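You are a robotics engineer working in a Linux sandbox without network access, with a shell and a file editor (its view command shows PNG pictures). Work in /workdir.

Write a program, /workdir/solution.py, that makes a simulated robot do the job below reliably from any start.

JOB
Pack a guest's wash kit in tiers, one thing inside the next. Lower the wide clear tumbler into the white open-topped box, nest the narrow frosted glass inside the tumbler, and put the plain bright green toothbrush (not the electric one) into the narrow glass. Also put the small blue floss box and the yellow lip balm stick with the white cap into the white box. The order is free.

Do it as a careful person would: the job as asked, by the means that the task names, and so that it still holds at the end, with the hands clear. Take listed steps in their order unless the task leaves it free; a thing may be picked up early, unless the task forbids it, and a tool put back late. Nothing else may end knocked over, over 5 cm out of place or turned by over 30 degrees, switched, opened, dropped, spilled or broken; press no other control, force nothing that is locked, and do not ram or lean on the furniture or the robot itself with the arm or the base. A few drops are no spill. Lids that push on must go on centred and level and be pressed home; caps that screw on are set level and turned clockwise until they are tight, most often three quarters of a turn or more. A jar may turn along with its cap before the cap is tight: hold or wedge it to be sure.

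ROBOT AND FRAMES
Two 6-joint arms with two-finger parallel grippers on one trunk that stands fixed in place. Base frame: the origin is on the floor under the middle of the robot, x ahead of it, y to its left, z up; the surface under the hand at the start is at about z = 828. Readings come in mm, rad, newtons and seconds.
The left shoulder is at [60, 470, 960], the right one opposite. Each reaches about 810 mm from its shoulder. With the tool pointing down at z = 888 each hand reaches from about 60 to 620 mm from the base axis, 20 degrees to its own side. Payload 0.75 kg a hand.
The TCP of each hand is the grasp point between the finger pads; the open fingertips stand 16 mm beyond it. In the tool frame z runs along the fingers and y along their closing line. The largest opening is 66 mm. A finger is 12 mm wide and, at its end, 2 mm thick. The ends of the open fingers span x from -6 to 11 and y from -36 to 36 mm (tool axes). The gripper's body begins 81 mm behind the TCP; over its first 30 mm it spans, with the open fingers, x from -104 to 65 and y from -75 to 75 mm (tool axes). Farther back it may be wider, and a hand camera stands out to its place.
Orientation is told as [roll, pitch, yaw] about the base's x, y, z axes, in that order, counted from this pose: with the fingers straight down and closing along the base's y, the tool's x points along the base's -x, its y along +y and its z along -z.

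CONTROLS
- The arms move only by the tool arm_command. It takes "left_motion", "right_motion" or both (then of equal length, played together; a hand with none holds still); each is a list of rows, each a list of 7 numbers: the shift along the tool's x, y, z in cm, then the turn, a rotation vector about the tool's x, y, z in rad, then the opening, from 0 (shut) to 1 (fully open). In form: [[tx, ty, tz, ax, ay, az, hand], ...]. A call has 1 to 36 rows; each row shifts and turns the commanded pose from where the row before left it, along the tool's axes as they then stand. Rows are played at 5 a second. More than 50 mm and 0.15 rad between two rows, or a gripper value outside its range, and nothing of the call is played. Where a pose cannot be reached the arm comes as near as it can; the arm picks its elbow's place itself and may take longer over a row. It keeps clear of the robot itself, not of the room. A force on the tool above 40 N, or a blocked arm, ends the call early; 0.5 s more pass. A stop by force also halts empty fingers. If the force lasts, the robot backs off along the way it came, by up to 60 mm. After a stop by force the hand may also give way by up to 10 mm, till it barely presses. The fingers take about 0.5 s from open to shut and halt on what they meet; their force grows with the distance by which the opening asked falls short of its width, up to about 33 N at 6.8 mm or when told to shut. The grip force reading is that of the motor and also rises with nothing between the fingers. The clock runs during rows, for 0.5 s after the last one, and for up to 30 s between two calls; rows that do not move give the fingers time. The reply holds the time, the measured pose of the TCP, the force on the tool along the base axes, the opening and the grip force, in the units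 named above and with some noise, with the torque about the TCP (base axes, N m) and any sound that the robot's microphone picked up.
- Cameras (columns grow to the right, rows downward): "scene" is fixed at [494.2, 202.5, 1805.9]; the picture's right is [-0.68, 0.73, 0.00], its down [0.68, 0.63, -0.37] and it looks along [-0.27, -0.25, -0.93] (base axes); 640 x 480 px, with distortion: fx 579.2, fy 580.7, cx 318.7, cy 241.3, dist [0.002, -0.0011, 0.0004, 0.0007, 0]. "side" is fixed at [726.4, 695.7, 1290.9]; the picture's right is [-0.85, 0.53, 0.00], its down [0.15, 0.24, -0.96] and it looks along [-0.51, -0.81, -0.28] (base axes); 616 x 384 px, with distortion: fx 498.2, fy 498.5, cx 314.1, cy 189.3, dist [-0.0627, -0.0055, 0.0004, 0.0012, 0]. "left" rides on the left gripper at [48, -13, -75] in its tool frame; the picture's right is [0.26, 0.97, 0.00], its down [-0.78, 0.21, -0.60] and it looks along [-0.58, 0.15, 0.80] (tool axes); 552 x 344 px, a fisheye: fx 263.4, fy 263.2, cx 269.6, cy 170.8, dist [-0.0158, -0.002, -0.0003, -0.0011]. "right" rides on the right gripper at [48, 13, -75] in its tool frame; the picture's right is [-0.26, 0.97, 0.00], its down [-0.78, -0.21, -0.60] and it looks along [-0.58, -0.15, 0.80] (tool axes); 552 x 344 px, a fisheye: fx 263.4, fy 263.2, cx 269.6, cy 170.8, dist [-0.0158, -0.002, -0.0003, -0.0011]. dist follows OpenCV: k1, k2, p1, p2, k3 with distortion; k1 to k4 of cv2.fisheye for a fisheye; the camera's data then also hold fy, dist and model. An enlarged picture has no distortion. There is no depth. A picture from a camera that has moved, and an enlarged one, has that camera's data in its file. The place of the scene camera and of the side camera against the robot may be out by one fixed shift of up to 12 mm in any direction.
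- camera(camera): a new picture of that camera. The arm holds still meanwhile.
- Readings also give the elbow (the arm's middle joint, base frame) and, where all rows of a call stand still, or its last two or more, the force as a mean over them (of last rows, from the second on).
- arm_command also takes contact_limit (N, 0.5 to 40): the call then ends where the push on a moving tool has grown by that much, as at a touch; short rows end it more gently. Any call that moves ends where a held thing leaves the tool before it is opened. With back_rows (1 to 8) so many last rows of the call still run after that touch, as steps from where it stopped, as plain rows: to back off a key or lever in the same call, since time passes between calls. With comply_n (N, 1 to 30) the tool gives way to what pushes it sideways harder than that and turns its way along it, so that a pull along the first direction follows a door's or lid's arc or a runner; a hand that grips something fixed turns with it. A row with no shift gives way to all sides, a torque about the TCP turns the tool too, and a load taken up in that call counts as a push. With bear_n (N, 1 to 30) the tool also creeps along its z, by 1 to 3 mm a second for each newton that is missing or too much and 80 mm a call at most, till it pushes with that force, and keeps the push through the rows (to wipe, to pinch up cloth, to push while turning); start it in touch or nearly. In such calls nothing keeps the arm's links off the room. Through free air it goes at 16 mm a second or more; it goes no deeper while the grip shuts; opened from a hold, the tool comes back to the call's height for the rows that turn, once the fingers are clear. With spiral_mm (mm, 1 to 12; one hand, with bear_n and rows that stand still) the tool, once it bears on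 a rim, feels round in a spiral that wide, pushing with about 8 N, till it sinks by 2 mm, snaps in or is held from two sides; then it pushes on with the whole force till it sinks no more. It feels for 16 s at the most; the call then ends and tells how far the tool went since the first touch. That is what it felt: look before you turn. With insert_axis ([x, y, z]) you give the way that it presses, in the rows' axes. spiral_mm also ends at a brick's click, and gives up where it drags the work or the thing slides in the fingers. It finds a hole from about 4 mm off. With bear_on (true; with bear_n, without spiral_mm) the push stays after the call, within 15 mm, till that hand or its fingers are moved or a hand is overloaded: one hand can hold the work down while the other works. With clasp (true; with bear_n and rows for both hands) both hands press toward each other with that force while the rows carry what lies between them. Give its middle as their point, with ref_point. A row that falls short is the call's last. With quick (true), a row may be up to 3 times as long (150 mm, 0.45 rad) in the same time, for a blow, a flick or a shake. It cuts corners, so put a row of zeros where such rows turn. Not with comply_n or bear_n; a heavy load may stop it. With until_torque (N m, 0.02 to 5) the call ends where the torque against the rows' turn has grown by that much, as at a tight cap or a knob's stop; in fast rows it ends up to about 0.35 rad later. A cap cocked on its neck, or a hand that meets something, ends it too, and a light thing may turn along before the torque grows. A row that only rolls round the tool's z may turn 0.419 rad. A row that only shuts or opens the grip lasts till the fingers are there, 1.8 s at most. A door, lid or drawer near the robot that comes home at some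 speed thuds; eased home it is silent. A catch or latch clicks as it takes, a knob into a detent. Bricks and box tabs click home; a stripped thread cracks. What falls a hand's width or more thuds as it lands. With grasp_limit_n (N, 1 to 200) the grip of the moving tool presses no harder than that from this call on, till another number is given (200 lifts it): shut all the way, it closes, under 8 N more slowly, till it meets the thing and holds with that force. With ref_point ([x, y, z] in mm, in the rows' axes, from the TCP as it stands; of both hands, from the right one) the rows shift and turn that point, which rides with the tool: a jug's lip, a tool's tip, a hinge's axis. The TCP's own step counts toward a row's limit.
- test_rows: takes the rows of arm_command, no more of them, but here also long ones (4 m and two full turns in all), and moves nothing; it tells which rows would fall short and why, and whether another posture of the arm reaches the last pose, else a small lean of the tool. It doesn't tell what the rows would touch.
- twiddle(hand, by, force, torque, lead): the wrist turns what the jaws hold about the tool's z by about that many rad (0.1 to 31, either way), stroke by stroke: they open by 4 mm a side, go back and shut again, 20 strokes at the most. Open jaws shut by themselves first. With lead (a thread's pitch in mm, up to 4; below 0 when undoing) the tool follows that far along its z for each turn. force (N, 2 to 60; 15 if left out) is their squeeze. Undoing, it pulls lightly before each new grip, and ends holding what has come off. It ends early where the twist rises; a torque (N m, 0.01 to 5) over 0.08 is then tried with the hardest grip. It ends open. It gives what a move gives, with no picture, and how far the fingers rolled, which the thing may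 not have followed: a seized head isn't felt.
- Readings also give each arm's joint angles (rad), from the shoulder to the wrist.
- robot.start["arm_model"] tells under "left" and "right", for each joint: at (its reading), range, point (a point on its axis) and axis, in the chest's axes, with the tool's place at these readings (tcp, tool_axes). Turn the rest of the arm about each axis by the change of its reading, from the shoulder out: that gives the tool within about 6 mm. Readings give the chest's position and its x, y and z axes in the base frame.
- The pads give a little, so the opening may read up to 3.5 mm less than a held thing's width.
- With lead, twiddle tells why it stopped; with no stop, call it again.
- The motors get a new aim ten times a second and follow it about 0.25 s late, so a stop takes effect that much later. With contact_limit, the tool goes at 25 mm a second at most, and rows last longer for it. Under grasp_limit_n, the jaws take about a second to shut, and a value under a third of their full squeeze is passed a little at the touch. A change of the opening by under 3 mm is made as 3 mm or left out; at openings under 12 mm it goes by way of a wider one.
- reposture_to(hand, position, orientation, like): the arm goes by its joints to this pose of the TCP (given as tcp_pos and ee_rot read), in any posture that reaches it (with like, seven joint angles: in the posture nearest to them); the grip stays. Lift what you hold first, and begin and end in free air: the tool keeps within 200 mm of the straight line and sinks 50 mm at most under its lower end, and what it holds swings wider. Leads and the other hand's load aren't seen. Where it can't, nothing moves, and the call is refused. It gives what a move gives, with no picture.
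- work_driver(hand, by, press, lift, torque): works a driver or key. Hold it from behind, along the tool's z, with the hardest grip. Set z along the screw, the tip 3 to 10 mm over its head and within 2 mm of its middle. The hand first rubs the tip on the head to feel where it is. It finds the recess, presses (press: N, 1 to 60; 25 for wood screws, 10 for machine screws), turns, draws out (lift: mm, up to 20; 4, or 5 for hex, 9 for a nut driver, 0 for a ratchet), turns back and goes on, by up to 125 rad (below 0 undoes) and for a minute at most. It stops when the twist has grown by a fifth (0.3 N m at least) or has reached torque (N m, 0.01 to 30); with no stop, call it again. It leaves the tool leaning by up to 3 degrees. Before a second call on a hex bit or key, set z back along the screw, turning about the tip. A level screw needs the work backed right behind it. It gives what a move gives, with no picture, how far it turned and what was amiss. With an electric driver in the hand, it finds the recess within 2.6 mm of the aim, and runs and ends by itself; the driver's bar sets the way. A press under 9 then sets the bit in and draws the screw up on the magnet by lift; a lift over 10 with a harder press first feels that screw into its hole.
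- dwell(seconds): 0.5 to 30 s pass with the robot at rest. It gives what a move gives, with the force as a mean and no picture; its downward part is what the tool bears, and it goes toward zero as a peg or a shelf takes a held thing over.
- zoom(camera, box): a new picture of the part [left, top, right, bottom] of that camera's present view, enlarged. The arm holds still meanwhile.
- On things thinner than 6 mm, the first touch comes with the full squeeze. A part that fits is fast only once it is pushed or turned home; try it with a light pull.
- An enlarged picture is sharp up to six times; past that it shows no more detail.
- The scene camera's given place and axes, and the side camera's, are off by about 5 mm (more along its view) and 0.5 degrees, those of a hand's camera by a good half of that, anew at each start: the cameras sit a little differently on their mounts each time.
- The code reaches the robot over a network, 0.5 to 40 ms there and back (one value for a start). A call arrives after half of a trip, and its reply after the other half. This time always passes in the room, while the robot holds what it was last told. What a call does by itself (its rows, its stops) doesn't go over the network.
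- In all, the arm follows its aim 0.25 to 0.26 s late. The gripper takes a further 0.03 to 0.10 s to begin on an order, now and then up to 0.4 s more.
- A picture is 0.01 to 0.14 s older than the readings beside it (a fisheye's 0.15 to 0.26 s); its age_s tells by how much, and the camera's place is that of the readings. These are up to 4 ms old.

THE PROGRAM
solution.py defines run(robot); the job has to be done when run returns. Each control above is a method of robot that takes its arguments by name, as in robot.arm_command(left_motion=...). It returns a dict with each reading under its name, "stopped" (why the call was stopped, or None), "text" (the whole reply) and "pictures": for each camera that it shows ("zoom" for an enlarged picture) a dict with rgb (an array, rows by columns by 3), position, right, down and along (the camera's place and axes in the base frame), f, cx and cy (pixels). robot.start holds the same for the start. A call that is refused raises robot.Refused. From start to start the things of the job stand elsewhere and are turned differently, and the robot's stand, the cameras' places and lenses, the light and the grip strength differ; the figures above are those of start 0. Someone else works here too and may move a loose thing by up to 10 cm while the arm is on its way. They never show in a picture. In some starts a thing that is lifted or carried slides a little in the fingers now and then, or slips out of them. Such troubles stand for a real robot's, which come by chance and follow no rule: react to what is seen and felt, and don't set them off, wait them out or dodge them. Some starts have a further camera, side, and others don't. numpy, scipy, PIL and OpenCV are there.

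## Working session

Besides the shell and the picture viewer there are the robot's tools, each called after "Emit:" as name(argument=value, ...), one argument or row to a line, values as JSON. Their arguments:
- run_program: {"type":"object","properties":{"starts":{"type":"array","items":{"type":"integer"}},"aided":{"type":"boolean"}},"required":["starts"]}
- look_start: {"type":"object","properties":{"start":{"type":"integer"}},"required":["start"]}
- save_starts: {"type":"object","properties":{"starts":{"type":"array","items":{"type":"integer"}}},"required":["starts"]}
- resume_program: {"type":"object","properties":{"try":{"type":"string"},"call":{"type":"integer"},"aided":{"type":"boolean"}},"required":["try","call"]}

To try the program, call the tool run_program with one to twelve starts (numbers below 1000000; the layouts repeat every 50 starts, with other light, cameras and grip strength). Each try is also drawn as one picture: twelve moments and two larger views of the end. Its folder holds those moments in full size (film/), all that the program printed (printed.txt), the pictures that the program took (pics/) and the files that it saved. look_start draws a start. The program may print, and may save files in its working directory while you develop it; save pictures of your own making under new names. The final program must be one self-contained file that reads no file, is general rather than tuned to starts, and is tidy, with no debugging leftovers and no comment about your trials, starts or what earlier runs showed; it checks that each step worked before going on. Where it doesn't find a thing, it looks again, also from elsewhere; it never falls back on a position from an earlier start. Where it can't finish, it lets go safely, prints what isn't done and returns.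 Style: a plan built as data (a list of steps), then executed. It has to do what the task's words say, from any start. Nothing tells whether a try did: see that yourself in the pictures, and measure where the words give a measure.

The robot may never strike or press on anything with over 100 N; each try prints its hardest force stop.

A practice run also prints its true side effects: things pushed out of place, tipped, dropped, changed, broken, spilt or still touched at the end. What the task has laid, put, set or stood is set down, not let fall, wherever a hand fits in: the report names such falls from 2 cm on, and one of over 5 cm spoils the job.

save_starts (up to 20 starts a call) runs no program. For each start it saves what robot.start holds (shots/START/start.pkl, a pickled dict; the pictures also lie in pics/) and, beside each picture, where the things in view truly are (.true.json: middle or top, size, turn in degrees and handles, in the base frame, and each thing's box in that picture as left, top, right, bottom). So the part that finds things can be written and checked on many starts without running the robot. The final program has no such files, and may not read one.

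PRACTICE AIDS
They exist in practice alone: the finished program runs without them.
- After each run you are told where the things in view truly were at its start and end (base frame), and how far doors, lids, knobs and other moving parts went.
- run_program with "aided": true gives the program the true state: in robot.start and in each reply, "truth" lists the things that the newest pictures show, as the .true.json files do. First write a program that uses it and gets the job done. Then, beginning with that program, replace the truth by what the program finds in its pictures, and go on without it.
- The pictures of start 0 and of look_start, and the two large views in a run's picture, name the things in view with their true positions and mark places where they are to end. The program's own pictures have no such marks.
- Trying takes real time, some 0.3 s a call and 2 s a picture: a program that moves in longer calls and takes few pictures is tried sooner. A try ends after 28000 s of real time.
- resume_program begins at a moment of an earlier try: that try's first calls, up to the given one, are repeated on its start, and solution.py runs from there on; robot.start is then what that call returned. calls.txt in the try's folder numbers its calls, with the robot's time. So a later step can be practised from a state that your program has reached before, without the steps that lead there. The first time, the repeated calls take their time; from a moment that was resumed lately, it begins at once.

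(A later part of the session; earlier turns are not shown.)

```bash
cd /workdir && cat src/p4_belief.py src/p5_room.py
```

```text
# ---------------------------------------------------------------- where everything truly is

def reading(reply, hand):
    T = shift(*reply[hand + "_tcp_pos"])
    T[:3, :3] = Rotation.from_euler("xyz", reply[hand + "_ee_rot"]).as_matrix()
    return T @ spin(Y, np.pi)


def spread(mm, degrees):
    return np.concatenate([np.broadcast_to(mm, 3), np.broadcast_to(degrees, 3) * DEG])


@dataclass
class Anchor:
    """A thing lies at pivot @ (its error) @ rest, in the frame of the hand or thing that bears it, or of the base."""
    bearer: str
    pivot: np.ndarray
    rest: np.ndarray


@dataclass
class Sighting:
    clear: float     # share of the outline that is not hidden
    support: float   # share of that which the picture bears out
    count: int
    bare: float      # share of the outline that has surely nothing before it, not even a glass
    vacant: float    # share of that which shows no edge

    @property
    def seen(self):
        return self.clear > 0.25 and self.support > 0.55 and self.count >= 14

    @property
    def missing(self):
        return self.bare > 0.4 and self.vacant > 0.65


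class Belief:
    """One Gaussian over the errors of the cameras, the arms' readings and the things' poses."""

    def __init__(self, start):
        keys = (["scene", "shake"] + [(hand, part) for hand in HANDS for part in ("joints", "base", "mount")]
                + list(KINDS) + [(name, "warp") for name in KINDS])
        self.slot = {key: slice(6 * i, 6 * i + 6) for i, key in enumerate(keys)}
        self.mean, self.cov = np.zeros(6 * len(keys)), np.zeros((6 * len(keys),) * 2)
        self.anchors, self.last, self.opening, self.read, self.mount = {}, {}, {}, {}, {}
        self.random = np.random.default_rng(0)
        self.arms = {hand: Kinematics(start["arm_model"][hand], np.array(start["chest position"])) for hand in HANDS}
        self.note(start)
        self.reset("scene", spread((7, 7, 10), 0.5))
        for hand in HANDS:
            self.reset((hand, "joints"), np.array([1.0, 0.8, 0.8, 2.8, 2.2, 3.2]) * DEG)
            self.reset((hand, "base"), spread(5, 0.4))
            self.reset((hand, "mount"), spread(3.5, 0.3))

    def note(self, reply):
        for hand in HANDS:
            self.read[hand], self.opening[hand] = reading(reply, hand), reply[hand + "_gripper_width"]

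    def state(self):
        return self.mean.copy(), self.cov.copy(), dict(self.anchors)

    def restore(self, state):
        self.mean, self.cov, self.anchors = (part.copy() for part in state)

    def reset(self, key, sigma):
        part = self.slot[key]
        self.mean[part] = self.cov[part] = self.cov[:, part] = 0
        self.loosen(key, sigma)

    def loosen(self, key, sigma):
        self.cov[self.slot[key], self.slot[key]] += np.diag(np.square(sigma))

    def tool(self, hand, read=None, x=None):
        """The true pose of a hand that reads so."""
        x, arm = self.mean if x is None else x, self.arms[hand]
        joints = arm.inverse(self.read[hand] if read is None else read) + x[..., self.slot[hand, "joints"]]
        return self.base(hand, x) @ arm.forward(joints)

    def base(self, hand, x):
        shoulder = self.arms[hand].shoulder
        return shift(*shoulder) @ nudge(x[..., self.slot[hand, "base"]]) @ shift(*-shoulder)

    def joints(self, hand, pose, least_bend=0.0):
        """What the joints read when the hand is truly at this pose."""
        return (self.arms[hand].inverse(invert(self.base(hand, self.mean)) @ pose, least_bend)
                - self.mean[self.slot[hand, "joints"]])

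    def eye(self, view, x=None):
        x = self.mean if x is None else x
        if view.camera == "scene":
            T = view.read @ nudge(x[..., self.slot["scene"]])
        else:
            mount = self.mount[view.camera]
            T = self.tool(view.camera, view.read @ invert(mount), x) @ mount @ nudge(x[..., self.slot[view.camera, "mount"]])
        return T @ nudge(x[..., self.slot["shake"]])

    def pose(self, name, x=None):
        x, anchor = self.mean if x is None else x, self.anchors[name]
        return self.frame(anchor.bearer, x) @ anchor.pivot @ nudge(x[..., self.slot[name]]) @ anchor.rest

    def frame(self, bearer, x=None):
        return self.tool(bearer, x=x) if bearer in HANDS else self.pose(bearer, x) if bearer else UPRIGHT

    def put(self, name, pose, sigma, bearer=None):
        """Note a thing at this pose; its error turns about the TCP if a hand bears it, else about its middle."""
        pose = invert(self.frame(bearer)) @ pose
        pivot = UPRIGHT if bearer in HANDS else shift(*(pose @ KINDS[name].middle)[:3, 3])
        self.anchors[name] = Anchor(bearer, pivot, invert(pivot) @ pose)
        self.reset(name, sigma)

    def forget(self, name):
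        self.last[name] = self.pose(name)
        del self.anchors[name]

    def lost(self):
        return [name for name in KINDS if name not in self.anchors]

    def known(self, name):
        """Whether it is known where a thing and whatever bears it are."""
        bearer = self.anchors[name].bearer if name in self.anchors else name
        return bearer != name and (bearer not in KINDS or self.known(bearer))

    def things(self):
        return {name: self.pose(name) for name in KINDS if self.known(name)}

    def borne_by(self, bearer):
        return [name for name in KINDS if name in self.anchors and self.anchors[name].bearer == bearer]

    def take(self, camera, picture):
        """Make a view of a new picture."""
        view = View(camera, picture)
        self.reset("shake", spread(0.01, 0.005) if camera == "scene" else spread(0.5, 0.12))
        if camera != "scene":
            self.mount.setdefault(camera, invert(self.read[camera]) @ view.read)
            self.read[camera] = view.read @ invert(self.mount[camera])
        return view

    def walls(self, view, name):
        """The box's pose in the camera's frame, where it may hide this thing."""
        if name in HOLDERS and self.known("box"):
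            return invert(self.eye(view)) @ self.pose("box")
        return None

    def screen(self, view, name):
        """A mask of the pixels where the robot or other things may stand before this one."""
        eye, things = self.eye(view), self.things()
        away = {other: np.linalg.norm((pose @ KINDS[other].middle - eye)[:3, 3]) for other, pose in things.items()}
        return view.dim + silhouettes(view, eye, [(other, things[other]) for other in things if away[other] < away.get(name, 0)])

    def relative(self, view, names, x):
        to_camera = invert(self.eye(view, x))
        return [to_camera @ (self.tool(view.camera, x=x) if name == "fingers" else
                             self.pose(name, x) @ nudge(x[..., self.slot[name, "warp"]])) for name in names]

    def linearise(self, view, names, root, z):
        """Each thing's pose before the camera, and how it moves with the whitened errors z."""
        x = self.mean + root @ z + 1e-3 * np.vstack([np.zeros(len(root)), root.T])
        return [(T[0], step_of(invert(T[0]) @ T[1:]).T / 1e-3) for T in self.relative(view, names, x)]

    def hunt(self, view, names, outlines, root):
        """Search the errors that move the outlines most, for the best coarse match."""
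        z = np.zeros(root.shape[1])
        parts = self.linearise(view, names, root, z)
        traces = [view.trace(outline, T[None]) for outline, (T, _) in zip(outlines, parts)]
        moves = np.vstack([(leverage(t) @ H)[view.shows(t.pixel, -40)] for t, (_, H) in zip(traces, parts)] + [z])
        _, sizes, ways = np.linalg.svd(moves / np.sqrt(len(moves)), full_matrices=False)
        if sizes[0] < 1.0:
            return z
        ways = ways[:7][sizes[:7] > 0.25]
        centre, cov, slack = np.zeros(len(ways)), np.eye(len(ways)) * 1.5, min(8.0, sizes[0])
        walls = [self.walls(view, name) for name in names]
        for _ in range(2 + int(np.log2(sizes[0]))):
            tries = self.random.multivariate_normal(centre, cov, 1200)
            score = -0.5 * (tries ** 2).sum(1)
            for outline, (T, H), t, box in zip(outlines, parts, traces, walls):
                weight = np.clip(0.7 * t.clear.sum(), 30, 80)
                score += weight * view.match(outline[::2], T @ nudge(tries @ ways @ H.T), max(2.5, slack), box)
            best = tries[np.argsort(-score)[:30]]
            centre, cov, slack = best[:6].mean(0), np.atleast_2d(np.cov(best.T)) * 1.3, slack * 0.65
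        return centre @ ways

    def fit(self, view, names, hunt=True):
        """Fit these things' outlines to a view and learn from those that it bears out."""
        if not names:
            return {}
        outlines = [finger_outline(self.opening[view.camera]) if name == "fingers" else outline_of(name, self.pose(name))
                    for name in names]
        for name in set(names) & set(KINDS):
            self.reset((name, "warp"), spread(0.35, 0.15))
        values, vectors = np.linalg.eigh(self.cov)
        root = (vectors * np.sqrt(np.abs(values)))[:, values > 1e-11]
        root = np.hstack([np.zeros((len(root), len(names))), root])    # each outline may also look swollen or shrunk
        z = self.hunt(view, names, outlines, root) if hunt else np.zeros(root.shape[1])
        walls, screens, sightings = [self.walls(view, name) for name in names], [self.screen(view, name) for name in names], {}
        for stage, reach in enumerate((4, 3, 2, 2, 2)):
            rows, offsets = [], []
            for i, (name, (T, H)) in enumerate(zip(names, self.linearise(view, names, root, z))):
                t = view.trace(outlines[i], T[None], walls[i])
                offset, found = view.edges(t, reach)
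                main, hit = t.trust == 1, found & (np.abs(offset) < 1.2)
                clear = main & t.clear
                bare = clear & (lookup(screens[i], *(t.pixel - 1.5 * t.across).T) < 0.1)
                sightings[name] = Sighting(share_of(clear, main), share_of(hit, clear), int((hit & clear).sum()),
                                           share_of(bare, main), share_of(~hit, bare))
                found &= stage < 4 or sightings[name].seen
                slopes = leverage(t) @ H
                slopes[:, i] = 0.4
                rows.append((slopes * t.trust[:, None])[found])
                offsets.append(((offset - 0.4 * z[i]) * t.trust)[found])
            J, offset, change = np.vstack(rows), np.concatenate(offsets), np.zeros(len(z))
            for _ in range(4):
                weight = 1 / (1 + ((offset - J @ change) / (0.3 * reach)) ** 2) / 0.8 ** 2
                information = np.eye(len(z)) + J.T @ (J * weight[:, None])
                change = np.linalg.solve(information, J.T @ (weight * offset) - z)
            z = z + change
        if z @ z > 45:
            return {name: replace(sighting, support=0.0, vacant=1.0) for name, sighting in sightings.items()}
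        self.mean = self.mean + root @ z
        self.cov = root @ np.linalg.solve(information, root.T)
        return sightings


def share_of(part, whole):
    return (part & whole).sum() / max(whole.sum(), 1)


def leverage(t):
    """Steps across the outline for each small shift and turn of the thing."""
    return np.hstack([t.normal, np.cross(t.point, t.normal)]) / t.grain[:, None]


# ---------------------------------------------------------------- clearances

def beyond(*excesses):
    """The distance from a corner of a solid, given how far a point lies outside each of its faces."""
    worst = functools.reduce(np.maximum, excesses)
    return np.where(worst > 0, np.sqrt(sum(np.maximum(e, 0) ** 2 for e in excesses)), worst)


class Body:
    """A thing as points along its edges and as a distance function."""

    def __init__(self, kind):
        self.kind, h = kind, kind.height
        if kind.round:
            r = kind.half[0]
            levels = [(r, h), (r - kind.wall, h), (r - kind.taper, 0)] + [(r, z) for z in np.arange(8, h, 8) if not kind.wall]
            points = [circle(radius, 6) * radius + [0, 0, z] for radius, z in levels]
        else:
            points = [block(cuboid(*kind.half, 0, h), 0, 7)[:, :3], cuboid(*kind.half, 0, h).reshape(-1, 3)]
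            inner = block(cuboid(*np.subtract(kind.half, kind.wall), 0, h), 0, 6)[:, :3]
            points.append(inner[inner[:, Z] == h])
        self.points = np.vstack(points).astype(np.float32)
        self.centre, self.radius = np.array([0, 0, h / 2]), kind.radius
        self.sunk = np.full(len(self.points), 20.0 if kind.round else 30.0)    # a thing may come close to the counter

    def distance(self, points):
        x, y, z = np.moveaxis(points, -1, 0)
        k = self.kind
        if k.round:
            side = np.sqrt(x * x + y * y) - k.half[0] + k.taper * np.clip(1 - z / k.height, 0, 1)
        else:
            side = beyond(np.abs(x) - k.half[0], np.abs(y) - k.half[1])
        outside = beyond(side, np.maximum(z - k.height, -z))
        if not k.wall:
            return outside
        inside = np.minimum(beyond(-side - k.wall, z - k.height), z - k.floor)
        return np.where((side < -k.wall) & (z > 0), inside, outside)


class HandBody:
    """The same for a hand. Its parts are given by x, y and how far they lie behind the fingertips."""

    BACK = (0, 40, 58, 64, 72, 76, 89)
    X_LOW = (-2, -15.5, -24, -27, -27, -19, -19)
    X_HIGH = (8.5, 17, 24.5, 27, 27, 19, 19)
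    THICK = (1.6, 19, 25.5, 25.5, 25.5, 25.5, 25.5)
    PARTS = ((-19, 19, 75, 89, 114), (-33, 33, 50, 110, 116), (41, 65, 21, 85, 135), (-117, -63, 25, 113, 156),
             (-63, 41, 25, 116, 156), (-35, 35, 35, 156, 250))

    def __init__(self, opening):
        self.half_opening = opening / 2
        back = np.array([0, 7, 14, 22, 30, 40, 50, 58, 64, 72, 80])
        points = [np.stack([np.interp(back, self.BACK, xs), side * (opening / 2 + ys), FINGERTIP - back], 1)
                  for xs in (self.X_LOW, self.X_HIGH) for side in (-1, 1)
                  for ys in (0.09 * back, np.interp(back, self.BACK, self.THICK))]
        for x0, x1, y, s0, s1 in self.PARTS:
            corners = cuboid((x1 - x0) / 2, y, FINGERTIP - s0, FINGERTIP - s1) + [(x0 + x1) / 2, 0, 0]
            points += [corners.reshape(-1, 3), block(corners, 0, 45)[:, :3]]
        self.points = np.vstack(points).astype(np.float32)
        self.centre, self.radius = np.array([-15, 0, -105]), 140
        self.sunk = np.where(self.points[:, Z] > 0, 8.0, 0.0)    # the fingertips may come close to the counter

    def distance(self, points):
        x, y, back = points[..., X], np.abs(points[..., Y]), FINGERTIP - points[..., Z]
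        low, high, thick = (np.interp(back, self.BACK, v).astype(np.float32) for v in (self.X_LOW, self.X_HIGH, self.THICK))
        out = y - self.half_opening
        gap = beyond(0.94 * np.maximum(low - x, x - high), np.maximum(0.09 * back - out, 0.92 * (out - thick)),
                     np.maximum(-back, back - 89))
        for x0, x1, half, s0, s1 in self.PARTS:
            gap = np.minimum(gap, beyond(np.maximum(x0 - x, x - x1), y - half, np.maximum(s0 - back, back - s1)))
        return gap


BODIES = {name: Body(kind) for name, kind in KINDS.items()}
hand_body = functools.lru_cache(None)(HandBody)


def hull_of(pixels):
    return cv2.convexHull(np.round(pixels.clip(-5000, 5000)).astype(np.int32))


def silhouettes(view, eye, things):
    """A mask of the pixels that these (name, pose) things cover."""
    mask = np.zeros_like(view.wood)
    for name, pose in things:
        points = apply(invert(eye) @ pose, BODIES[name].points)
        if points[:, Z].max() > 0:
            hull = hull_of(view.project(points[points[:, Z] > 0]))
            cv2.fillConvexPoly(mask, hull, 1.0)
            cv2.polylines(mask, [hull], True, 1.0, 5)
    return mask


class Counter:
    """Where the counter has been seen bare. Anything else behind its front edge counts as clutter.

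    Clutter is taken to be TALL, or LOW where a camera has seen bare counter through the air at that height.
    """

    CORNER, CELL, SHAPE, LOW, TALL = np.array([150.0, -600.0]), 5.0, (150, 260), 70.0, 112.0

    def __init__(self):
        index = np.stack(np.meshgrid(*map(np.arange, self.SHAPE), indexing="ij"), -1)
        self.cells = np.stack([np.dstack([self.CORNER + self.CELL * index, np.full(self.SHAPE, COUNTER + z)]) for z in (0, self.LOW)])
        self.wood, self.other, self.covered = np.zeros((3, 2) + self.SHAPE)
        self.room = self.apart = self.apart_above = np.zeros(self.SHAPE, np.float32)
        self.front = self.CORNER[X]

    def add(self, view, eye, things):
        """Let a view vote on each cell that neither the robot nor one of these things hides."""
        hidden = silhouettes(view, eye, things.items())
        points = apply(invert(eye), self.cells)
        pixel = view.project(points)
        steepness = (eye[Z, 3] - self.cells[..., Z]) / np.linalg.norm(points, axis=-1)
        wood, black, hidden = (lookup(image, pixel[..., 0], pixel[..., 1]) for image in (view.wood, view.black, hidden))
        weight = view.shows(pixel) * np.clip(steepness - 0.55, 0, 1)
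        self.covered += weight * hidden
        weight = weight * (hidden < 0.5) * (black < 0.5)
        self.wood += weight * wood
        self.other += weight * (1 - wood)
        bare = smoothed(self.wood[0] + 0.02 * self.covered[0] > 0.6 * self.other[0])
        wide = bare.sum(0) > 25
        front = int(np.median(bare.argmax(0)[wide])) if wide.any() else 0
        bare[:front] = 0
        self.front, self.room = self.CORNER[X] + self.CELL * front, self.depth(bare)
        bare[:front + 4] = 1
        self.apart, self.apart_above = self.depth(bare), self.depth(bare | smoothed(bare | (self.wood[1] > 0.04), 7))

    def depth(self, mask):
        return self.CELL * (cv2.distanceTransform(mask, cv2.DIST_L2, 5) - 0.5)

    def at(self, table, points):
        index = (points[..., :2] - self.CORNER) / self.CELL
        return lookup(table, index[..., 1], index[..., 0])

    def gap(self, points, sunk):
        above = points[..., Z] - COUNTER
        over_low = np.minimum(self.at(self.apart_above, points), above - self.LOW)
        return np.minimum(above + sunk, np.maximum.reduce([self.at(self.apart, points), over_low, above - self.TALL]))


def smoothed(mask, size=3):
    square = np.ones((size, size))
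    return cv2.morphologyEx(cv2.morphologyEx(mask.astype(np.uint8), cv2.MORPH_CLOSE, square), cv2.MORPH_OPEN, square)


def clearance(body, poses, things, counter=None):
    """The least gap between a body at each pose and the (name, pose) things and the counter, up to 40."""
    shape, poses = poses.shape[:-2], poses.reshape(-1, 4, 4)
    gaps, centres = np.full(len(poses), 40.0), poses[:, :3, :3] @ body.centre + poses[:, :3, 3]
    for name, pose in things:
        other = BODIES[name]
        near = np.flatnonzero(other.distance(apply(invert(pose), centres)) < body.radius + 40)
        for part in np.array_split(near, len(near) // 150 + 1):
            relative = (invert(pose) @ poses[part]).astype(np.float32)
            gaps[part] = np.minimum.reduce([gaps[part], other.distance(apply(relative, body.points)).min(-1),
                                            body.distance(apply(invert(relative), other.points)).min(-1)])
    if counter is not None and len(poses):
        gaps = np.minimum(gaps, counter.gap(apply(poses, body.points), body.sunk).min(-1))
    return gaps.reshape(shape)
```

```bash
cd /workdir && cat src/p6_plan.py
```

```text
# ---------------------------------------------------------------- grips and ways

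LIFT, OVER = 35.0, 16.0
SKIM = {"box": 12.0, "tumbler": 17.0, "glass": 17.0, "floss": 20.0, "balm": 20.0, "brush": 30.0}    # how high each is carried
RELAY = 7.0


@dataclass(frozen=True)
class Grips:
    """Ways to hold a thing by a part of one width."""
    poses: np.ndarray    # of the hand in the thing's frame
    cost: np.ndarray
    turns: np.ndarray    # that leave the thing the same
    width: float
    force: float
    ready: float         # the opening to take the thing with

    @property
    def loose(self):
        """The opening to let go with."""
        return max(self.width + 6, 15)

    def at(self, poses):
        """The hand for each of the thing's poses, each turn and each grip."""
        return poses[:, None, None] @ self.turns[:, None] @ self.poses


def grips_of(name, spots, leans, turns, width, force, ready, best_lean=0.0, past=5.0, frame=UPRIGHT):
    """Grips with the pads at the (x, y, z, yaw, cost) spots of a frame and the fingertips `past` them."""
    index, lean = combos(range(len(spots)), leans)
    x, y, z, yaw, cost = np.array(spots, float)[index.astype(int)].T
    poses = frame @ shift(x, y, z) @ pointing(yaw * DEG, lean * DEG) @ shift(-3.5, 0, past - FINGERTIP)
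    clear = clearance(hand_body(ready), poses, [(name, UPRIGHT)]) > 3
    cost = cost + ((np.abs(lean) - best_lean) / 45) ** 2
    return Grips(poses[clear], cost[clear], spin(Z, np.arange(turns) * 2 * np.pi / turns), width, force, ready)


def usual_grips():
    walls = [(0, 48, 0), (0, -48, 0), (73, 0, 90), (-73, 0, 90)]
    slant = np.arange(-60, 61, 10)
    return {
        "box": [grips_of("box", [(x, y, z, yaw + flip, abs(x) / 40 + (z - 104) / 3) for x, y, yaw in walls
                                 for flip in (0, 180) for z in (104, 110)], np.arange(-10, 71, 10), 1, 4, 200, 25)],
        "tumbler": [grips_of("tumbler", [(0, y, 73, 0, 0) for y in (-38.5, 38.5)], np.arange(-20, 41, 10), 24, 3, 200, 29)],
        "glass": [grips_of("glass", [(0, 0, 89, 0, 0), (0, 0, 95, 0, 0.7)], np.arange(-10, 71, 10), 24, 50, 22, WIDEST)],
        "floss": [grips_of("floss", [(0, 0, 44, 0, 0)], slant, 2, 18, 14, 44),
                  grips_of("floss", [(0, 0, 39, 90, 1)], np.arange(-70, 71, 10), 2, 45, 14, WIDEST, past=4)],
        "balm": [grips_of("balm", [(0, 0, 58, 0, 0)], slant, 24, 18, 14, 44)],
        "brush": [grips_of("brush", [(0, 0, z, 0, 0) for z in (125, 138)], np.r_[-110:-39:10, 40:111:10], 24, 9, 25, 35, 80, 3)],
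    }


def fallen_grips():
    face, steep = shift(z=25) @ spin(X, np.pi / 2), np.arange(-30, 31, 15)
    return {
        "glass": [grips_of("glass", [(0, 0, 62, 0, 0)], [-70, -60, -50, 50, 60, 70], 24, 48, 22, WIDEST, 60, 12)],
        "floss": [grips_of("floss", [(0, 0, 0, yaw + flip, 1) for flip in (0, 180)], steep, 2, width, 14, WIDEST, past=3, frame=face)
                  for yaw, width in ((90, 45), (0, 50))],
        "balm": [grips_of("balm", [(0, 0, 40, 0, 1)], np.r_[-120:-74:15, 75:121:15], 24, 18, 14, 38, 90, 3)],
    }


GRIPS, FALLEN_GRIPS = usual_grips(), fallen_grips()


def holds_for(name, things):
    """Each hand with each set of grips that may suit a thing as it rests."""
    return itertools.product(HANDS, GRIPS[name] + ([] if stands(things[name]) else FALLEN_GRIPS.get(name, [])))


@dataclass
class Step:
    """Set a thing down at one of the targets, given in its holder's frame or, without a holder, on the counter."""
    name: str
    holder: str
    targets: np.ndarray
    costs: np.ndarray
    words: str

    def poses(self, things):
        return things[self.holder] @ self.targets if self.holder else self.targets


def packing(name, end):
    """The step that packs a thing, with the tumbler at this end (1 or -1) of the box."""
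    holder = HOLDERS[name]
    if name == "tumbler":
        targets, costs = shift([26.0 * end]), [0]
    elif name == "floss":    # tipped a little, so that its foot goes to a side while the hand stays in the middle
        along, side, high = combos([-43], [-1, 1], [3, 6, 9])
        targets, costs = shift(along * end, 21 * side, high) @ spin(X, 10 * DEG * side), high / 6
    elif name == "balm":
        along, side = combos([-56, -49, -42, -35, -28], [-3, 0, 3])
        targets, costs = shift(along * end, side), 0 * side
    else:
        targets, costs = shift([0.0]), [0]
    return Step(name, holder, shift(z=KINDS[holder].floor) @ targets, np.array(costs, float),
                f"put the {KINDS[name].title} into the {KINDS[holder].title}")


def setting(name, pose, words):
    return Step(name, None, pose[None], np.zeros(1), words)


def homing(home):
    off, way, yaw = combos([3, 17, 31], np.arange(105, 256, 25) * DEG, np.arange(-18, 19, 9) * DEG)
    targets = shift(off * np.cos(way), off * np.sin(way)) @ home @ spin(Z, yaw)
    return Step("box", None, targets, (off / 28) ** 2 + (yaw / 0.27) ** 2, "put the white box back")


@dataclass
class Move:
    """One hand takes a thing and sets it down at a target."""
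    step: Step
    hand: str
    grips: Grips
    grip: np.ndarray     # the hand in the thing's frame as it is taken
    target: np.ndarray
    cost: float
    path: np.ndarray = None
    retries: int = 0

    @property
    def name(self):
        return self.step.name


def inside(name, things, holder=None):
    """Whether a thing's middle is within its holder's walls and its foot is down between them."""
    holder = holder or HOLDERS.get(name)
    if holder not in things or name not in things:
        return False
    kind, pose = KINDS[holder], invert(things[holder]) @ things[name]
    middle = (pose @ KINDS[name].middle)[:2, 3]
    within = np.hypot(*middle) < kind.half[0] + 2 if kind.round else (np.abs(middle) < kind.half).all()
    return bool(within and -10 < pose[Z, 3] < kind.height / 2)


def holders_of(name):
    return [HOLDERS[name], *holders_of(HOLDERS[name])] if name in HOLDERS else []


def rise_of(name, pose, things):
    """How far a thing at this pose is lifted straight up before it is free."""
    tops = [things[holder][Z, 3] + KINDS[holder].height for holder in holders_of(name) if inside(name, {**things, name: pose}, holder)]
    return max([SKIM[name]] + [top + OVER - pose[Z, 3] for top in tops])


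def contents(name, things):
    held = [other for other, holder in HOLDERS.items() if holder == name and inside(other, things)]
    return held + [inner for other in held for inner in contents(other, things)]


def apart_from(things, *names):
    return [(name, pose) for name, pose in things.items() if name not in names]


def tightness(gap, least=2.0):
    return np.where(gap > least, 12 / np.maximum(gap, least), np.inf)


def resting(name, pose, holder, things):
    """How a thing comes to rest that is let go at this pose."""
    level = things[holder][Z, 3] + KINDS[holder].floor if holder else COUNTER
    if stands(pose):
        return shift(z=level) @ flat(place_of(pose))
    return shift(z=level - apply(pose, BODIES[name].points)[:, Z].min()) @ pose


def after(move, things):
    """Where the things are once a move is made."""
    change = resting(move.name, move.target, move.step.holder, things) @ invert(things[move.name])
    return {**things, **{name: change @ things[name] for name in [move.name] + contents(move.name, things)}}


@dataclass
class Load:
    """What a hand moves with: its opening and, if it holds a thing, that thing's name and pose in the hand."""
    opening: float
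    name: str = None
    pose: np.ndarray = None


class Planner:
    """Chooses grips, ways and places. With `caution` at 1 it leaves room for what later pictures will correct."""

    def __init__(self, belief, counter, caution, failures=()):
        self.belief, self.counter, self.caution = belief, counter, caution
        self.failures = failures    # (name, hand, its pose) of the grips that have led to trouble

    def strain(self, hand, poses, rise):
        """The cost of reaching these poses and the ones `rise` above them."""
        arm = self.belief.arms[hand]
        low, high = (self.belief.joints(hand, shift(z=z) @ poses) for z in (0, rise))
        slack = np.minimum(arm.slack(low), arm.slack(high))
        stretch = np.maximum(arm.EASY_BEND - high[..., 2], 0)
        cost = 0.12 / np.maximum(slack + 0.08, 0.01) + 26 * stretch ** 2 + 150 * np.maximum(stretch - 0.37, 0) ** 2
        return np.where(slack > 0.1 * self.caution - 0.07, cost, np.inf)

    def crowding(self, cost, poses, opening, others, on_counter=True):
        """The cost with that added of what the hand comes close to on its way straight down."""
        gap = np.full(cost.shape, 40.0)
        for z in (0, 12, 30, 55):
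            left = np.isfinite(cost) & (gap > 1.2)
            gap[left] = np.minimum(gap[left], clearance(hand_body(opening), shift(z=z) @ poses[left], others,
                                                        self.counter if on_counter else None))
        return cost + tightness(gap, 1.2 + 1.6 * self.caution)

    def taking(self, name, hand, grips, things):
        """The cost of taking a thing by each grip, and the turn for it."""
        poses = grips.at(things[name][None])[0]
        cost = self.strain(hand, poses, rise_of(name, things[name], things)) + grips.cost
        cost = cost + sum(2.0 * (extent(step_of(invert(pose) @ poses)) < 130) for *who, pose in self.failures if who == [name, hand])
        cost = self.crowding(cost, poses, grips.ready, apart_from(things, name))
        return cost.min(0), cost.argmin(0)

    def leaving(self, step, hand, grips, things, cost=0.0):
        """The cost of setting a thing down, for each of the step's targets, each turn and each grip."""
        targets, others = step.poses(things), apart_from(things, step.name, *contents(step.name, things))
        gap = clearance(BODIES[step.name], shift(z=9) @ targets, others)
        snug = tightness(np.maximum(gap, 0) + 4 if step.holder else gap, 3)
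        poses = grips.at(targets)
        cost = cost + (step.costs + snug)[:, None, None] + self.strain(hand, poses, rise_of(step.name, targets[0], things))
        return self.crowding(cost, poses, grips.loose, [item for item in others if not (item[0] in SMALL and inside(item[0], things))])

    def move(self, step, things):
        """The best way for one hand to do a step, or None."""
        found, name = [], step.name
        for hand, grips in holds_for(name, things):
            take, turn = self.taking(name, hand, grips, things)
            total = self.leaving(step, hand, grips, things, take)
            for n in np.flatnonzero(np.isfinite(total.min((0, 1)))):
                k, t = np.unravel_index(total[..., n].argmin(), total.shape[:2])
                first, target = grips.turns[turn[n]], step.poses(things)[k] @ grips.turns[t]
                found.append(Move(step, hand, grips, first @ grips.poses[n], target @ invert(first), total[k, t, n]))
        best = None
        for move in sorted(found, key=lambda move: move.cost)[:6]:
            if best and best.cost <= move.cost:
                break
            start, end = (shift(z=rise_of(name, pose, things)) @ pose @ move.grip for pose in (things[name], move.target))
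            toll, move.path = self.route(move.hand, start, end, things, Load(move.grips.width, name, invert(move.grip)))
            move.cost += toll
            best = move if move.cost < (best.cost if best else np.inf) else best
        return best

    def gaps(self, hand, path, things, load, ends):
        """The room around a hand and its load along a path. Less is asked of it near the lanes above the ends."""
        poses, name = self.belief.tool(hand, self.belief.arms[hand].forward(path)), load.name
        others = apart_from(things, name, *contents(name, things))
        gaps = clearance(hand_body(round(load.opening)), poses, others, self.counter)
        if name:
            carried = poses @ load.pose
            if name == "box":    # it hangs from one wall
                if carried[:, Z, Z].min() < np.cos(8 * DEG) or np.abs(np.diff(path, axis=0)).max() > 0.4:
                    return np.full(len(path), -np.inf)
                sag = (45 if abs(invert(load.pose)[Y, Y]) < 0.7 else 16) if contents(name, things) else 8
                carried[:, Z, 3] = np.maximum(carried[:, Z, 3] - sag, COUNTER)
            gaps = np.minimum(gaps, clearance(BODIES[name], carried, others, self.counter))
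        astray = np.min([extent(step_of(invert(shift(z=poses[:, Z, 3] - T[Z, 3]) @ T) @ poses)) for T in ends], 0)
        return np.where(astray > 8, gaps + np.clip(12 - 0.2 * astray, 0, 12), 40)

    def route(self, hand, start, end, things, load):
        """A clear way from one pose to the other, as (cost, joint readings or None). The box stays as low as it can."""
        is_box, best = load.name == "box", (-np.inf, np.inf, None)
        for extra in (0, 25, 55, 90, 140, 200):
            for swerve in (0, 45, 90, 135) if is_box else [None]:
                path = self.path(hand, start, end, extra, swerve)
                gap = self.gaps(hand, path, things, load, (start, end)).min()
                merit = min(gap, 24) - (0.07 if load.name else 0.03) * extra - 0.01 * (swerve or 0)
                if gap > 2.0 + 6 * self.caution and merit > best[0]:
                    best = merit, 0.025 * extra + is_box * (0.015 * extra + 16 * (extra > 25)), path
                if gap > 24:
                    return best[1:]
            if is_box and best[2] is not None:
                break
        return best[1:]

    def low_way(self, hand, start, end, things, load):
        """Joint readings that take a load toward a higher pose, just above the counter, as far as there is ample room."""
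        arm = self.belief.arms[hand]
        poses = self.belief.tool(hand, arm.forward(np.linspace(*self.belief.joints(hand, np.stack([start, end])), 40)))
        poses[:, Z, 3] = start[Z, 3]
        path = self.belief.joints(hand, poses)
        fine = (self.gaps(hand, path, things, load, [start]) > 28) & (arm.slack(path) > min(0, arm.slack(path[0])) - 0.02)
        return path[:np.append(fine, False).argmin()]

    def path(self, hand, start, end, extra, swerve):
        """Up, across and down. With a swerve, the hand goes level and straight by way of a point that far before the far end."""
        arm, height = self.belief.arms[hand], max(start[Z, 3], end[Z, 3]) + extra
        lanes = [shift(z=np.linspace(0, height - T[Z, 3], 9)) @ T for T in (start, end)]
        up, down = (self.belief.joints(hand, lane, self.least_bend(hand, lane)) for lane in lanes)
        across = np.linspace(up[-1], down[-1], 40)
        if swerve is not None:
            order = 1 if start[X, 3] < end[X, 3] else -1
            near, far = [lane[-1] for lane in lanes][::order]
            corner = shift(x=-swerve) @ far
            poses = np.vstack([blend(near, corner, np.linspace(0, 1, 30)), blend(corner, far, np.linspace(0, 1, 10))])
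            across = self.belief.joints(hand, poses[::order], min(up[-1, 2], down[-1, 2], arm.LEAST_BEND))
        return np.clip(np.vstack([up, across, down[::-1]]), arm.LOW - 0.1, arm.HIGH + 0.07)

    def least_bend(self, hand, lane):
        """On the way up a stretched arm draws in."""
        bend = self.belief.joints(hand, lane[0])[2] + self.belief.mean[self.belief.slot[hand, "joints"]][2]
        return np.minimum(bend + 0.005 * (lane[:, Z, 3] - lane[0, Z, 3]), Kinematics.LEAST_BEND)

    def spots(self, name, things, upright=True):
        """Free places on the counter for a thing to stand, or to rest as it does now, and the cost of each."""
        pose, kind = things[name], KINDS[name]
        stance = spin(Z, place_of(pose)[2]) if upright else shift(*-(pose @ kind.middle)[:2, 3], -COUNTER) @ pose
        yaws = [0] if kind.round and upright else np.arange(-90, 91, 15 if upright else 30) * DEG
        places = np.stack(combos(np.arange(240, 641, 20), np.arange(-380, 481, 20), yaws), 1)
        poses = shift(z=COUNTER) @ flat(places) @ stance
        foot = BODIES[name].points[apply(stance, BODIES[name].points)[:, Z] < 6]
        room = self.counter.at(self.counter.room, apply(poses, foot)).min(1)
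        places, poses, room = places[room > 8], poses[room > 8], room[room > 8]
        apart = clearance(BODIES[name], poses, apart_from(things, name, *contents(name, things)))
        brink = np.clip(self.counter.front + 130 - places[:, X], 0, None) / (35 if kind.round else 100)
        return poses[apart > 16], (tightness(np.minimum(apart, room + 12)) + brink)[apart > 16]

    def aside(self, name, things, lane=()):
        """The step that sets a thing on any free place that is also clear of the box at the poses of this lane."""
        poses, costs = self.spots(name, things, name != "brush")
        costs = costs + np.linalg.norm(poses[:, :2, 3] - things[name][:2, 3], axis=1) / 100
        free = np.flatnonzero(clearance(BODIES[name], poses, [("box", pose) for pose in lane]) > 28)
        best = free[np.argsort(costs[free])[:150]]
        return Step(name, None, poses[best], costs[best], f"set the {KINDS[name].title} aside")

    def clearing(self, step, things):
        """Moves that take aside what stands in the box's way and then move the box, or None."""
        load = {name: things[name] for name in ["box", *contents("box", things)]}
        alone, plan, onward = self.move(step, load), [], None
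        if alone is None:
            return None
        lane = self.belief.tool(alone.hand, self.belief.arms[alone.hand].forward(alone.path[9:-8:3])) @ invert(alone.grip)
        lane[:, Z, 3] = COUNTER
        for name, pose in apart_from(things, *load):
            if clearance(BODIES["box"], lane[2:], [(name, pose)]).min() < 12 and not (onward and onward.cost < alone.cost + 6):
                aside = self.aside(name, things, lane)
                move = len(aside.targets) and self.move(aside, things)
                if not move:
                    return None
                plan, things = plan + [move], after(move, things)
                onward = self.move(step, things)
        return onward and plan + [onward]

    def relay(self, step, things, upright=True):
        """Moves that do a step by way of a place on the counter, or None."""
        name = step.name
        spots, cost = self.spots(name, things, upright)
        cost = 2 * cost + sum(np.linalg.norm(spots[:, :2, 3] - T[:2, 3], axis=1) for T in (things[name], step.poses(things)[0])) / 400
        if not upright:    # a thing that lies needs room around it for a leaning hand
            cost += 600 / np.min([BODIES[other].distance(apply(invert(T), (spots @ KINDS[name].middle)[:, :3, 3]))
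                                  for other, T in apart_from(things, name)], 0).clip(20, 150)
        there, on = np.full((2, len(spots)), np.inf)
        for hand, grips in holds_for(name, things):
            ends = np.array([self.taking(name, hand, grips, things)[0], self.leaving(step, hand, grips, things, grips.cost).min((0, 1))])
            used = np.isfinite(ends).any(0)
            if used.any():
                turns = grips.turns[::max(1, len(grips.turns) // 12), None]
                strain = self.strain(hand, spots[:, None, None] @ turns @ grips.poses[used], LIFT).min(1)
                there, on = np.minimum([there, on], (strain + ends[:, None, used]).min(2))
        fallen = not upright and name != "brush"
        for spot in distinct(spots, cost + there + (0 if fallen else on), 5):
            move = self.move(setting(name, spot, f"move the {KINDS[name].title} to where it is easier to take"), things)
            onward = move and self.moves(step, after(move, things), 1 if fallen else 0)
            if onward:
                return [move] + onward
        return None

    def moves(self, step, things, relays=2):
        """One move that does a step, or more where that is easier; or None."""
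        move = self.move(step, things)
        if move and move.cost < 13:
            return [move]
        options = [move and [move], step.name == "box" and self.clearing(step, things),
                   relays and self.relay(step, things, step.name != "brush")]
        best = min(filter(None, options), key=price, default=None)
        if best is None and relays > 1 and not stands(things[step.name]) and step.name != "brush":
            return self.relay(step, things, False)
        return best

    def rehearse(self, steps, things, limit):
        """The moves for these steps, or None where there are none under this price."""
        plan = []
        for done, step in enumerate(steps, 1):
            moves = self.moves(step, things)
            if not moves or price(plan + moves) + 7 * (len(steps) - done) > limit:
                return None
            for move in moves:
                plan, things = plan + [move], after(move, things)
        return plan

    def filling(self, stations, name, end, things):
        """Roughly, the cost of packing a thing while the box stands at each of the stations."""
        step, best = packing(name, end), np.full(len(stations), np.inf)
        model = {"box": UPRIGHT, "tumbler": packing("tumbler", end).targets[0]}
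        for grips in GRIPS[name]:
            poses = grips.at(step.poses(model))
            fit = self.crowding(np.zeros(poses.shape[:3]) + step.costs[:, None, None], poses, grips.loose, apart_from(model, name), False)
            k, t, n = np.nonzero(np.isfinite(fit) & (fit == fit.min(0)) & (fit < fit.min() + 3))
            for hand in HANDS if len(n) else ():
                take = np.minimum(self.taking(name, hand, grips, things)[0], RELAY + grips.cost)
                strain = self.strain(hand, stations[:, None] @ poses[k, t, n], rise_of(name, step.poses(model)[0], model))
                best = np.minimum(best, (strain + fit[k, t, n] + take[n]).min(1))
        return best

    def stations(self, things, home, todo):
        """Places for the box to be filled at, the best first, as (pose or None for where it is, the tumbler's end)."""
        poses, base = self.spots("box", things)
        grips, carry = GRIPS["box"][0], np.full(len(poses), np.inf)
        for hand in HANDS:
            take = np.minimum(self.taking("box", hand, grips, things)[0], RELAY + grips.cost)
            carry = np.minimum(carry, (self.strain(hand, poses[:, None] @ grips.poses, SKIM["box"]) + take).min(1))
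        base = np.append(0, base + 4 + 2 * carry + np.linalg.norm(poses[:, :2, 3] - home[:2, 3], axis=1) / 150)
        poses, options = np.concatenate([things["box"][None], poses]), []
        for end in [tumbler_end(things)] if inside("tumbler", things) else (1, -1):
            cost = base.copy()
            for name, count in (("floss", 4000), ("balm", 800), ("tumbler", 500), ("glass", 300)):
                if name in todo:
                    cost[1 + np.argsort(cost[1:])[count:]] = np.inf
                    left = np.isfinite(cost)
                    extra = self.filling(poses[left], name, end, things)
                    if name == "glass":
                        extra = np.minimum(extra, self.filling(home[None], name, end, things) + 1)
                    cost[left] += extra
            options += [(cost[i], i, end) for i in distinct(poses, cost, 8, True)]
        return [(poses[i] if i else None, end) for _, i, end in sorted(options)]

    def plan(self, things, home, todo):
        """The list of steps that pack these things, or None. The box is filled where the hands reach down into it."""
        best, stations = None, self.stations(things, home, todo) if set(todo) - {"brush"} else [(None, 1)]
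        for tried, (station, end) in enumerate(stations, 1):
            fetch = [] if station is None else [setting("box", station, "bring the white box within reach")]
            back = [] if station is None and at_home(things["box"], home) else [homing(home)]
            for late in [("brush",), ("glass", "brush")][:1 + bool(back and "glass" in todo)]:
                steps = (fetch + [packing(name, end) for name in todo if name not in late] + back
                         + [packing(name, end) for name in todo if name in late])
                moves = self.rehearse(steps, things, np.inf if best is None else price(best))
                best = best if moves is None else moves
            if best is not None and tried >= (3 if all(move.cost < 14 for move in best) else 10):
                break
        return best and [move.step for move in best]


def price(moves):
    return sum(move.cost + 4 for move in moves)


def distinct(poses, cost, count, indices=False):
    """The cheapest few poses that differ clearly from each other."""
    cost, picked = cost.copy(), []
    while len(picked) < count and np.isfinite(cost).any():
        picked.append(cost.argmin())
        change = step_of(invert(poses[picked[-1]]) @ poses) * [1, 1, 1, 100, 100, 100]
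        cost[np.linalg.norm(change, axis=1) < 45 + 6 * len(picked)] = np.inf
    return picked if indices else poses[picked]


def tumbler_end(things):
    return 1 if (invert(things["box"]) @ things["tumbler"])[X, 3] > 0 else -1


def at_home(box, home):
    x, y, yaw = place_of(invert(home) @ box)
    return np.hypot(x, y) < 41 and abs(yaw) < 24 * DEG
```

```bash
cd /workdir && cat src/p7_arm.py; cat build.py; cat summ.py; grep -v '  fit\|settle\|fingers\|lower' runs/022_start73/log.txt | head -80
```

```text
# ---------------------------------------------------------------- moving

class Arm:
    """Moves one hand to true poses, and makes up for the sag and the friction of its joints."""

    def __init__(self, robot, belief, hand):
        self.robot, self.belief, self.hand, self.model = robot, belief, hand, belief.arms[hand]
        self.command, self.opening = belief.read[hand], WIDEST
        self.inch_below = 0.0                       # the bend of the elbow under which the arm goes by inches
        self.sense = np.zeros(6)                    # the way that each joint last moved
        self.lag = np.tile([0.0, 1.0], (6, 1))      # each joint's offset, and its friction as a share of the usual
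        self.doubt = np.tile(np.diag([0.008, 0.2]) ** 2, (6, 1, 1))

    @property
    def pose(self):
        return self.belief.tool(self.hand)

    @property
    def joints(self):
        return self.model.inverse(self.belief.read[self.hand])

    @property
    def width(self):
        return self.belief.opening[self.hand]

    def usual(self, q):
        """The usual sag and friction of the joints in this posture."""
        reach, fore = self.model.lever(q)
        return (np.array([0, -10 + 42 * reach, 3, 0, 0, 0]) / 1000, np.array([3.5, 5 + 38 * reach, 13, 3, 7, 4]) / 1000)

    def learn(self, drift):
        sag, friction = self.usual(self.joints)
        slopes = np.stack([np.ones(6), -self.sense * friction], 1)
        self.doubt[:, 0, 0] += drift ** 2
        spread_ = np.einsum("jab,jb->ja", self.doubt, slopes)
        gain = spread_ / ((spread_ * slopes).sum(1, keepdims=True) + 0.002 ** 2)
        surprise = self.joints - self.model.inverse(self.command) - sag - (self.lag * slopes).sum(1)
        self.lag += gain * surprise[:, None]
        self.doubt -= gain[:, :, None] * spread_[:, None, :]

    def play(self, poses, **options):
        """Command these poses, one a row."""
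        before = np.concatenate([self.command[None], poses[:-1]])
        steps = np.vstack([np.tile(step / count, (count, 1)) for step in step_of(invert(before) @ poses)
                           for count in [int(extent(step) / 42) + 1]])
        for part in np.array_split(steps, (len(steps) - 1) // 36 + 1):
            rows = [[*(step[:3] / 10).tolist(), *step[3:].tolist(), self.opening / WIDEST] for step in part]
            reply = self.robot.arm_command(**{self.hand + "_motion": rows}, **options)
            self.belief.note(reply)
            self.command = functools.reduce(np.matmul, nudge(part), self.command)
            if reply["stopped"]:
                self.command, self.sense = self.belief.read[self.hand], np.zeros(6)
                self.doubt[:, 0, 0] += 0.01 ** 2
                raise (Overload if "force" in reply["stopped"] else Trouble)(f"the {self.hand} arm {reply['stopped']}")

    def follow(self, path, pace, touching=False):
        """Go through these joint readings, at most `pace` mm a row. A stretched arm that is stopped goes on by inches."""
        for tries_left in (2, 1, 0):
            try:
                return self.pass_through(path, pace, touching)
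            except Overload:
                if not tries_left or self.joints[2] > self.model.EASY_BEND + 0.2:
                    raise
                self.inch_below = max(self.inch_below, self.joints[2] + 0.15)
                path = path[np.abs(path - self.joints).max(1).argmin():]

    def pass_through(self, path, pace, touching):
        path = np.vstack([self.joints, path])
        poses = self.model.forward(path)
        length = np.cumsum(np.append(0, extent(step_of(invert(poses[:-1]) @ poses[1:])) + 1e-6))
        count = int(length[-1] / pace * np.pi / 2) + 2
        calls = count // 30 + 1
        ease = 0.5 - 0.5 * np.cos(np.linspace(0, np.pi, count // calls + 1))
        for call in range(calls):
            way = np.stack([np.interp((call + ease) / calls * length[-1], length, joint) for joint in path.T], 1)
            stages = [stage for before, q in zip(way, way[1:]) for stage in self.stages(before, q)]
            for first in range(0, len(stages), 32):
                aims = [self.aim(*stage) for stage in stages[first:first + 32]]
                self.play(self.model.forward(np.array(aims + aims[-1:])))
            if not touching:
                self.learn(0.002 + 0.01 * np.abs(way[-1] - way[0]).max())

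    def stages(self, before, q):
        """The rows for one step, as (joints, their change, those that rest).

        By inches, shoulder and elbow take turns, the one that lifts first, so that their friction does not add up.
        """
        change = q - before
        if min(before[2], q[2]) > self.inch_below:
            return [(q, change, [])]
        count, rows = int(max(abs(change[1]) / 0.01, abs(change[2]) / 0.02)) + 1, []
        first, second = (1, 2) if change[1] < change[2] else (2, 1)
        for point in np.linspace(before, q, count + 1)[1:]:
            halfway = point - change / count * (np.arange(6) == second)
            rows += [(halfway, np.sign(change), [second])] * 2 + [(point, np.sign(change), [first])] * 2
        return rows

    def aim(self, q, change, resting_joints):
        """The command that brings the joints to q."""
        self.sense = np.clip(self.sense + change / 0.002, -1, 1)
        self.sense[resting_joints] = 0
        sag, friction = self.usual(q)
        return q - sag - self.lag[:, 0] + 0.9 * self.sense * friction * self.lag[:, 1]

    def glide(self, pose, pace=14.0, touching=False):
        """Go straight to a pose, or as near as the joints allow."""
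        path = self.belief.joints(self.hand, blend(self.pose, pose, np.linspace(0, 1, 9)[1:]), 0.3)
        self.follow(np.clip(path, self.model.LOW - 0.15, self.model.HIGH + 0.08), pace, touching)

    def settle(self, pose, beyond=0.0, pace=14.0):
        """Go straight to a pose, and correct until a point this far below the TCP is where it should be."""
        point = invert(pose) @ shift(z=-beyond) @ pose
        for _ in range(4):
            self.glide(pose, pace)
            miss = ((self.pose - pose) @ point)[:3, 3]
            if np.linalg.norm(miss) < 1.6 and np.linalg.norm(step_of(invert(pose) @ self.pose)[3:]) < 1.2 * DEG:
                break
        if np.hypot(*miss[:2]) > 6.5 or abs(miss[Z]) > 9:
            raise Trouble(f"the {self.hand} hand does not get to its aim")

    def lower(self, pose, stage, landing=False):
        """Go down to a pose in stages until the hand no longer follows. Returns how far it stays above the pose."""
        start, give = self.pose, 4.5 if landing else 7.0
        count = int(max(start[Z, 3] - pose[Z, 3], 0) / stage) + 1
        for aim in blend(start, pose, np.arange(1, count + 1) / count):
            self.glide(aim, touching=True)
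            height = self.pose[Z, 3]
            if height - aim[Z, 3] > give:
                if landing:
                    break
                self.glide(shift(z=-5) @ aim, touching=True)
                if height - self.pose[Z, 3] < 2.5:
                    break
            if not landing:
                self.learn(0.004)
        return self.pose[Z, 3] - pose[Z, 3]

    def set_fingers(self, opening, **options):
        self.opening = opening
        self.doubt[:, 0, 0] += 0.005 ** 2
        self.play(np.stack([self.command] * 3), **options)
import glob,sys
src=''.join(open(f).read() for f in sorted(glob.glob('/workdir/src/p*.py')))
open('/workdir/solution.py','w').write(src+''.join('\n\n'+open(f).read() for f in sys.argv[1:]))
import sys,glob,re
for d in sorted(glob.glob(f'/workdir/runs/{sys.argv[1]}_*'),key=lambda d:int(d.split('start')[-1])):
    L=open(d+'/log.txt').read().split('\n')
    print(d.split('/')[-1],' '.join(f"{m[1][:3]}{m[2][0]}{m[3]}" for l in L for m in [re.search(r'PICK (\w+) (\w+) lean (\d+)',l)] if m), L[-2][-30:], 'Fstops',sum('STOP' in l and 'force' in l for l in L))
    last=None; n=0
    for l in L:
        if ('>>' in l and 'Plan' not in l) or 'TEXT' in l:
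            k=re.sub(r'\d+','',l)[:60]
            if k!=last and n<8: print('    ',re.sub(r'stopped in row \d+ \(\w+ hand\)','',l)[:110]); n+=1
            last=k
[32 60s] >> Plan: bring the white box within reach; put the tumbler into the white box; put the floss box into the white box; move the lip balm to where it is easier to take; put the lip balm into the white box; put the narrow glass into the tumbler; put the white box back; put the toothbrush into the narrow glass
[32 60s] PICK box right lean 40 cost 3.7 from [497.4   9.  828. ] to [300.  60. 828.]
[51 107s] PLACE bring the white box within reach
[63 121s] LETGO box [305.7  64.7 829. ]
[67 125s] PICK tumbler left lean 10 cost 3.5 from [410.  253.7 828. ] to [329.9  66.2 832. ]
[84 151s] PLACE put the tumbler into the white box
[86 155s]   low until [413.8 175.2 930.1] of [ 292.2   61.1 1058.6]
[113 191s] LETGO tumbler [331.1  63.7 835.3]
[116 195s] PICK floss left lean 0 cost 6.9 from [302.6 273.7 828. ] to [262.8  39.8 841. ]
[130 213s] PLACE put the floss box into the white box
[131 216s] >> INJECT floss low [312.6 228.9 849.2]
[133 219s] >> Trouble: dropped
[139 228s] >> Plan: put the floss box into the white box; move the lip balm to where it is easier to take; put the lip balm into the white box; put the narrow glass into the tumbler; put the white box back; put the toothbrush into the narrow glass
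[139 228s] PICK floss left lean 0 cost 6.9 from [315.3 228.8 828. ] to [263.   39.9 841. ]
[155 276s] PLACE put the floss box into the white box
[157 279s]   low until [314.6 203.2 902.5] of [ 266.2   49.4 1028.5]
[182 318s] LETGO floss [263.9  39.6 834.7]
[185 322s] PICK balm right lean 40 cost 3.7 from [ 327.9 -111.   828. ] to [420.  20. 828.]
[203 353s] PLACE move the lip balm to where it is easier to take
[220 372s] LETGO balm [421.2  22.1 825.9]
[223 375s] PICK balm left lean 10 cost 8.2 from [420.8  19.3 828. ] to [255.8  61.4 832. ]
[245 414s] PLACE put the lip balm into the white box
[245 414s]   low until [413.   21.7 915. ] of [ 261.8   60.5 1045.1]
[269 455s] STOP stopped in row 6 (left hand): the force on the tool passed its limit at 40 N (the readings are from after the stop); the commanded pose is now the measured one [262.4, 51.2, 920.4] w 16.7
[270 459s] LETGO balm [258.   53.6 847.5]
[276 472s] PICK glass right lean 40 cost 7.3 from [ 577.8 -150.   828. ] to [330.4  68.2 844. ]
[307 582s] PLACE put the narrow glass into the tumbler
[307 582s]   low until [ 574.9 -156.7  942.9] of [ 329.4   64.5 1080.3]
[334 617s] LETGO glass [331.6  73.1 843.9]
[338 620s] PICK box right lean 40 cost 5.9 from [304.6  65.3 828. ] to [495.5   6.3 828. ]
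[355 641s] PLACE put the white box back
[365 654s] LETGO box [499.1   6.2 827.9]
[369 658s] PICK brush left lean 70 cost 4.5 from [373.1 -15.  833. ] to [520.1  17.7 852. ]
[398 791s] PLACE put the toothbrush into the narrow glass
[405 823s]   low until [371.1 -14.4 871.3] of [ 505.3   21.5 1102.7]
[441 953s] LETGO brush [520.9  16.9 851.6]
[463 1042s] >> The wash kit is packed.
[463 1042s] END real 2849 cpu 100
```

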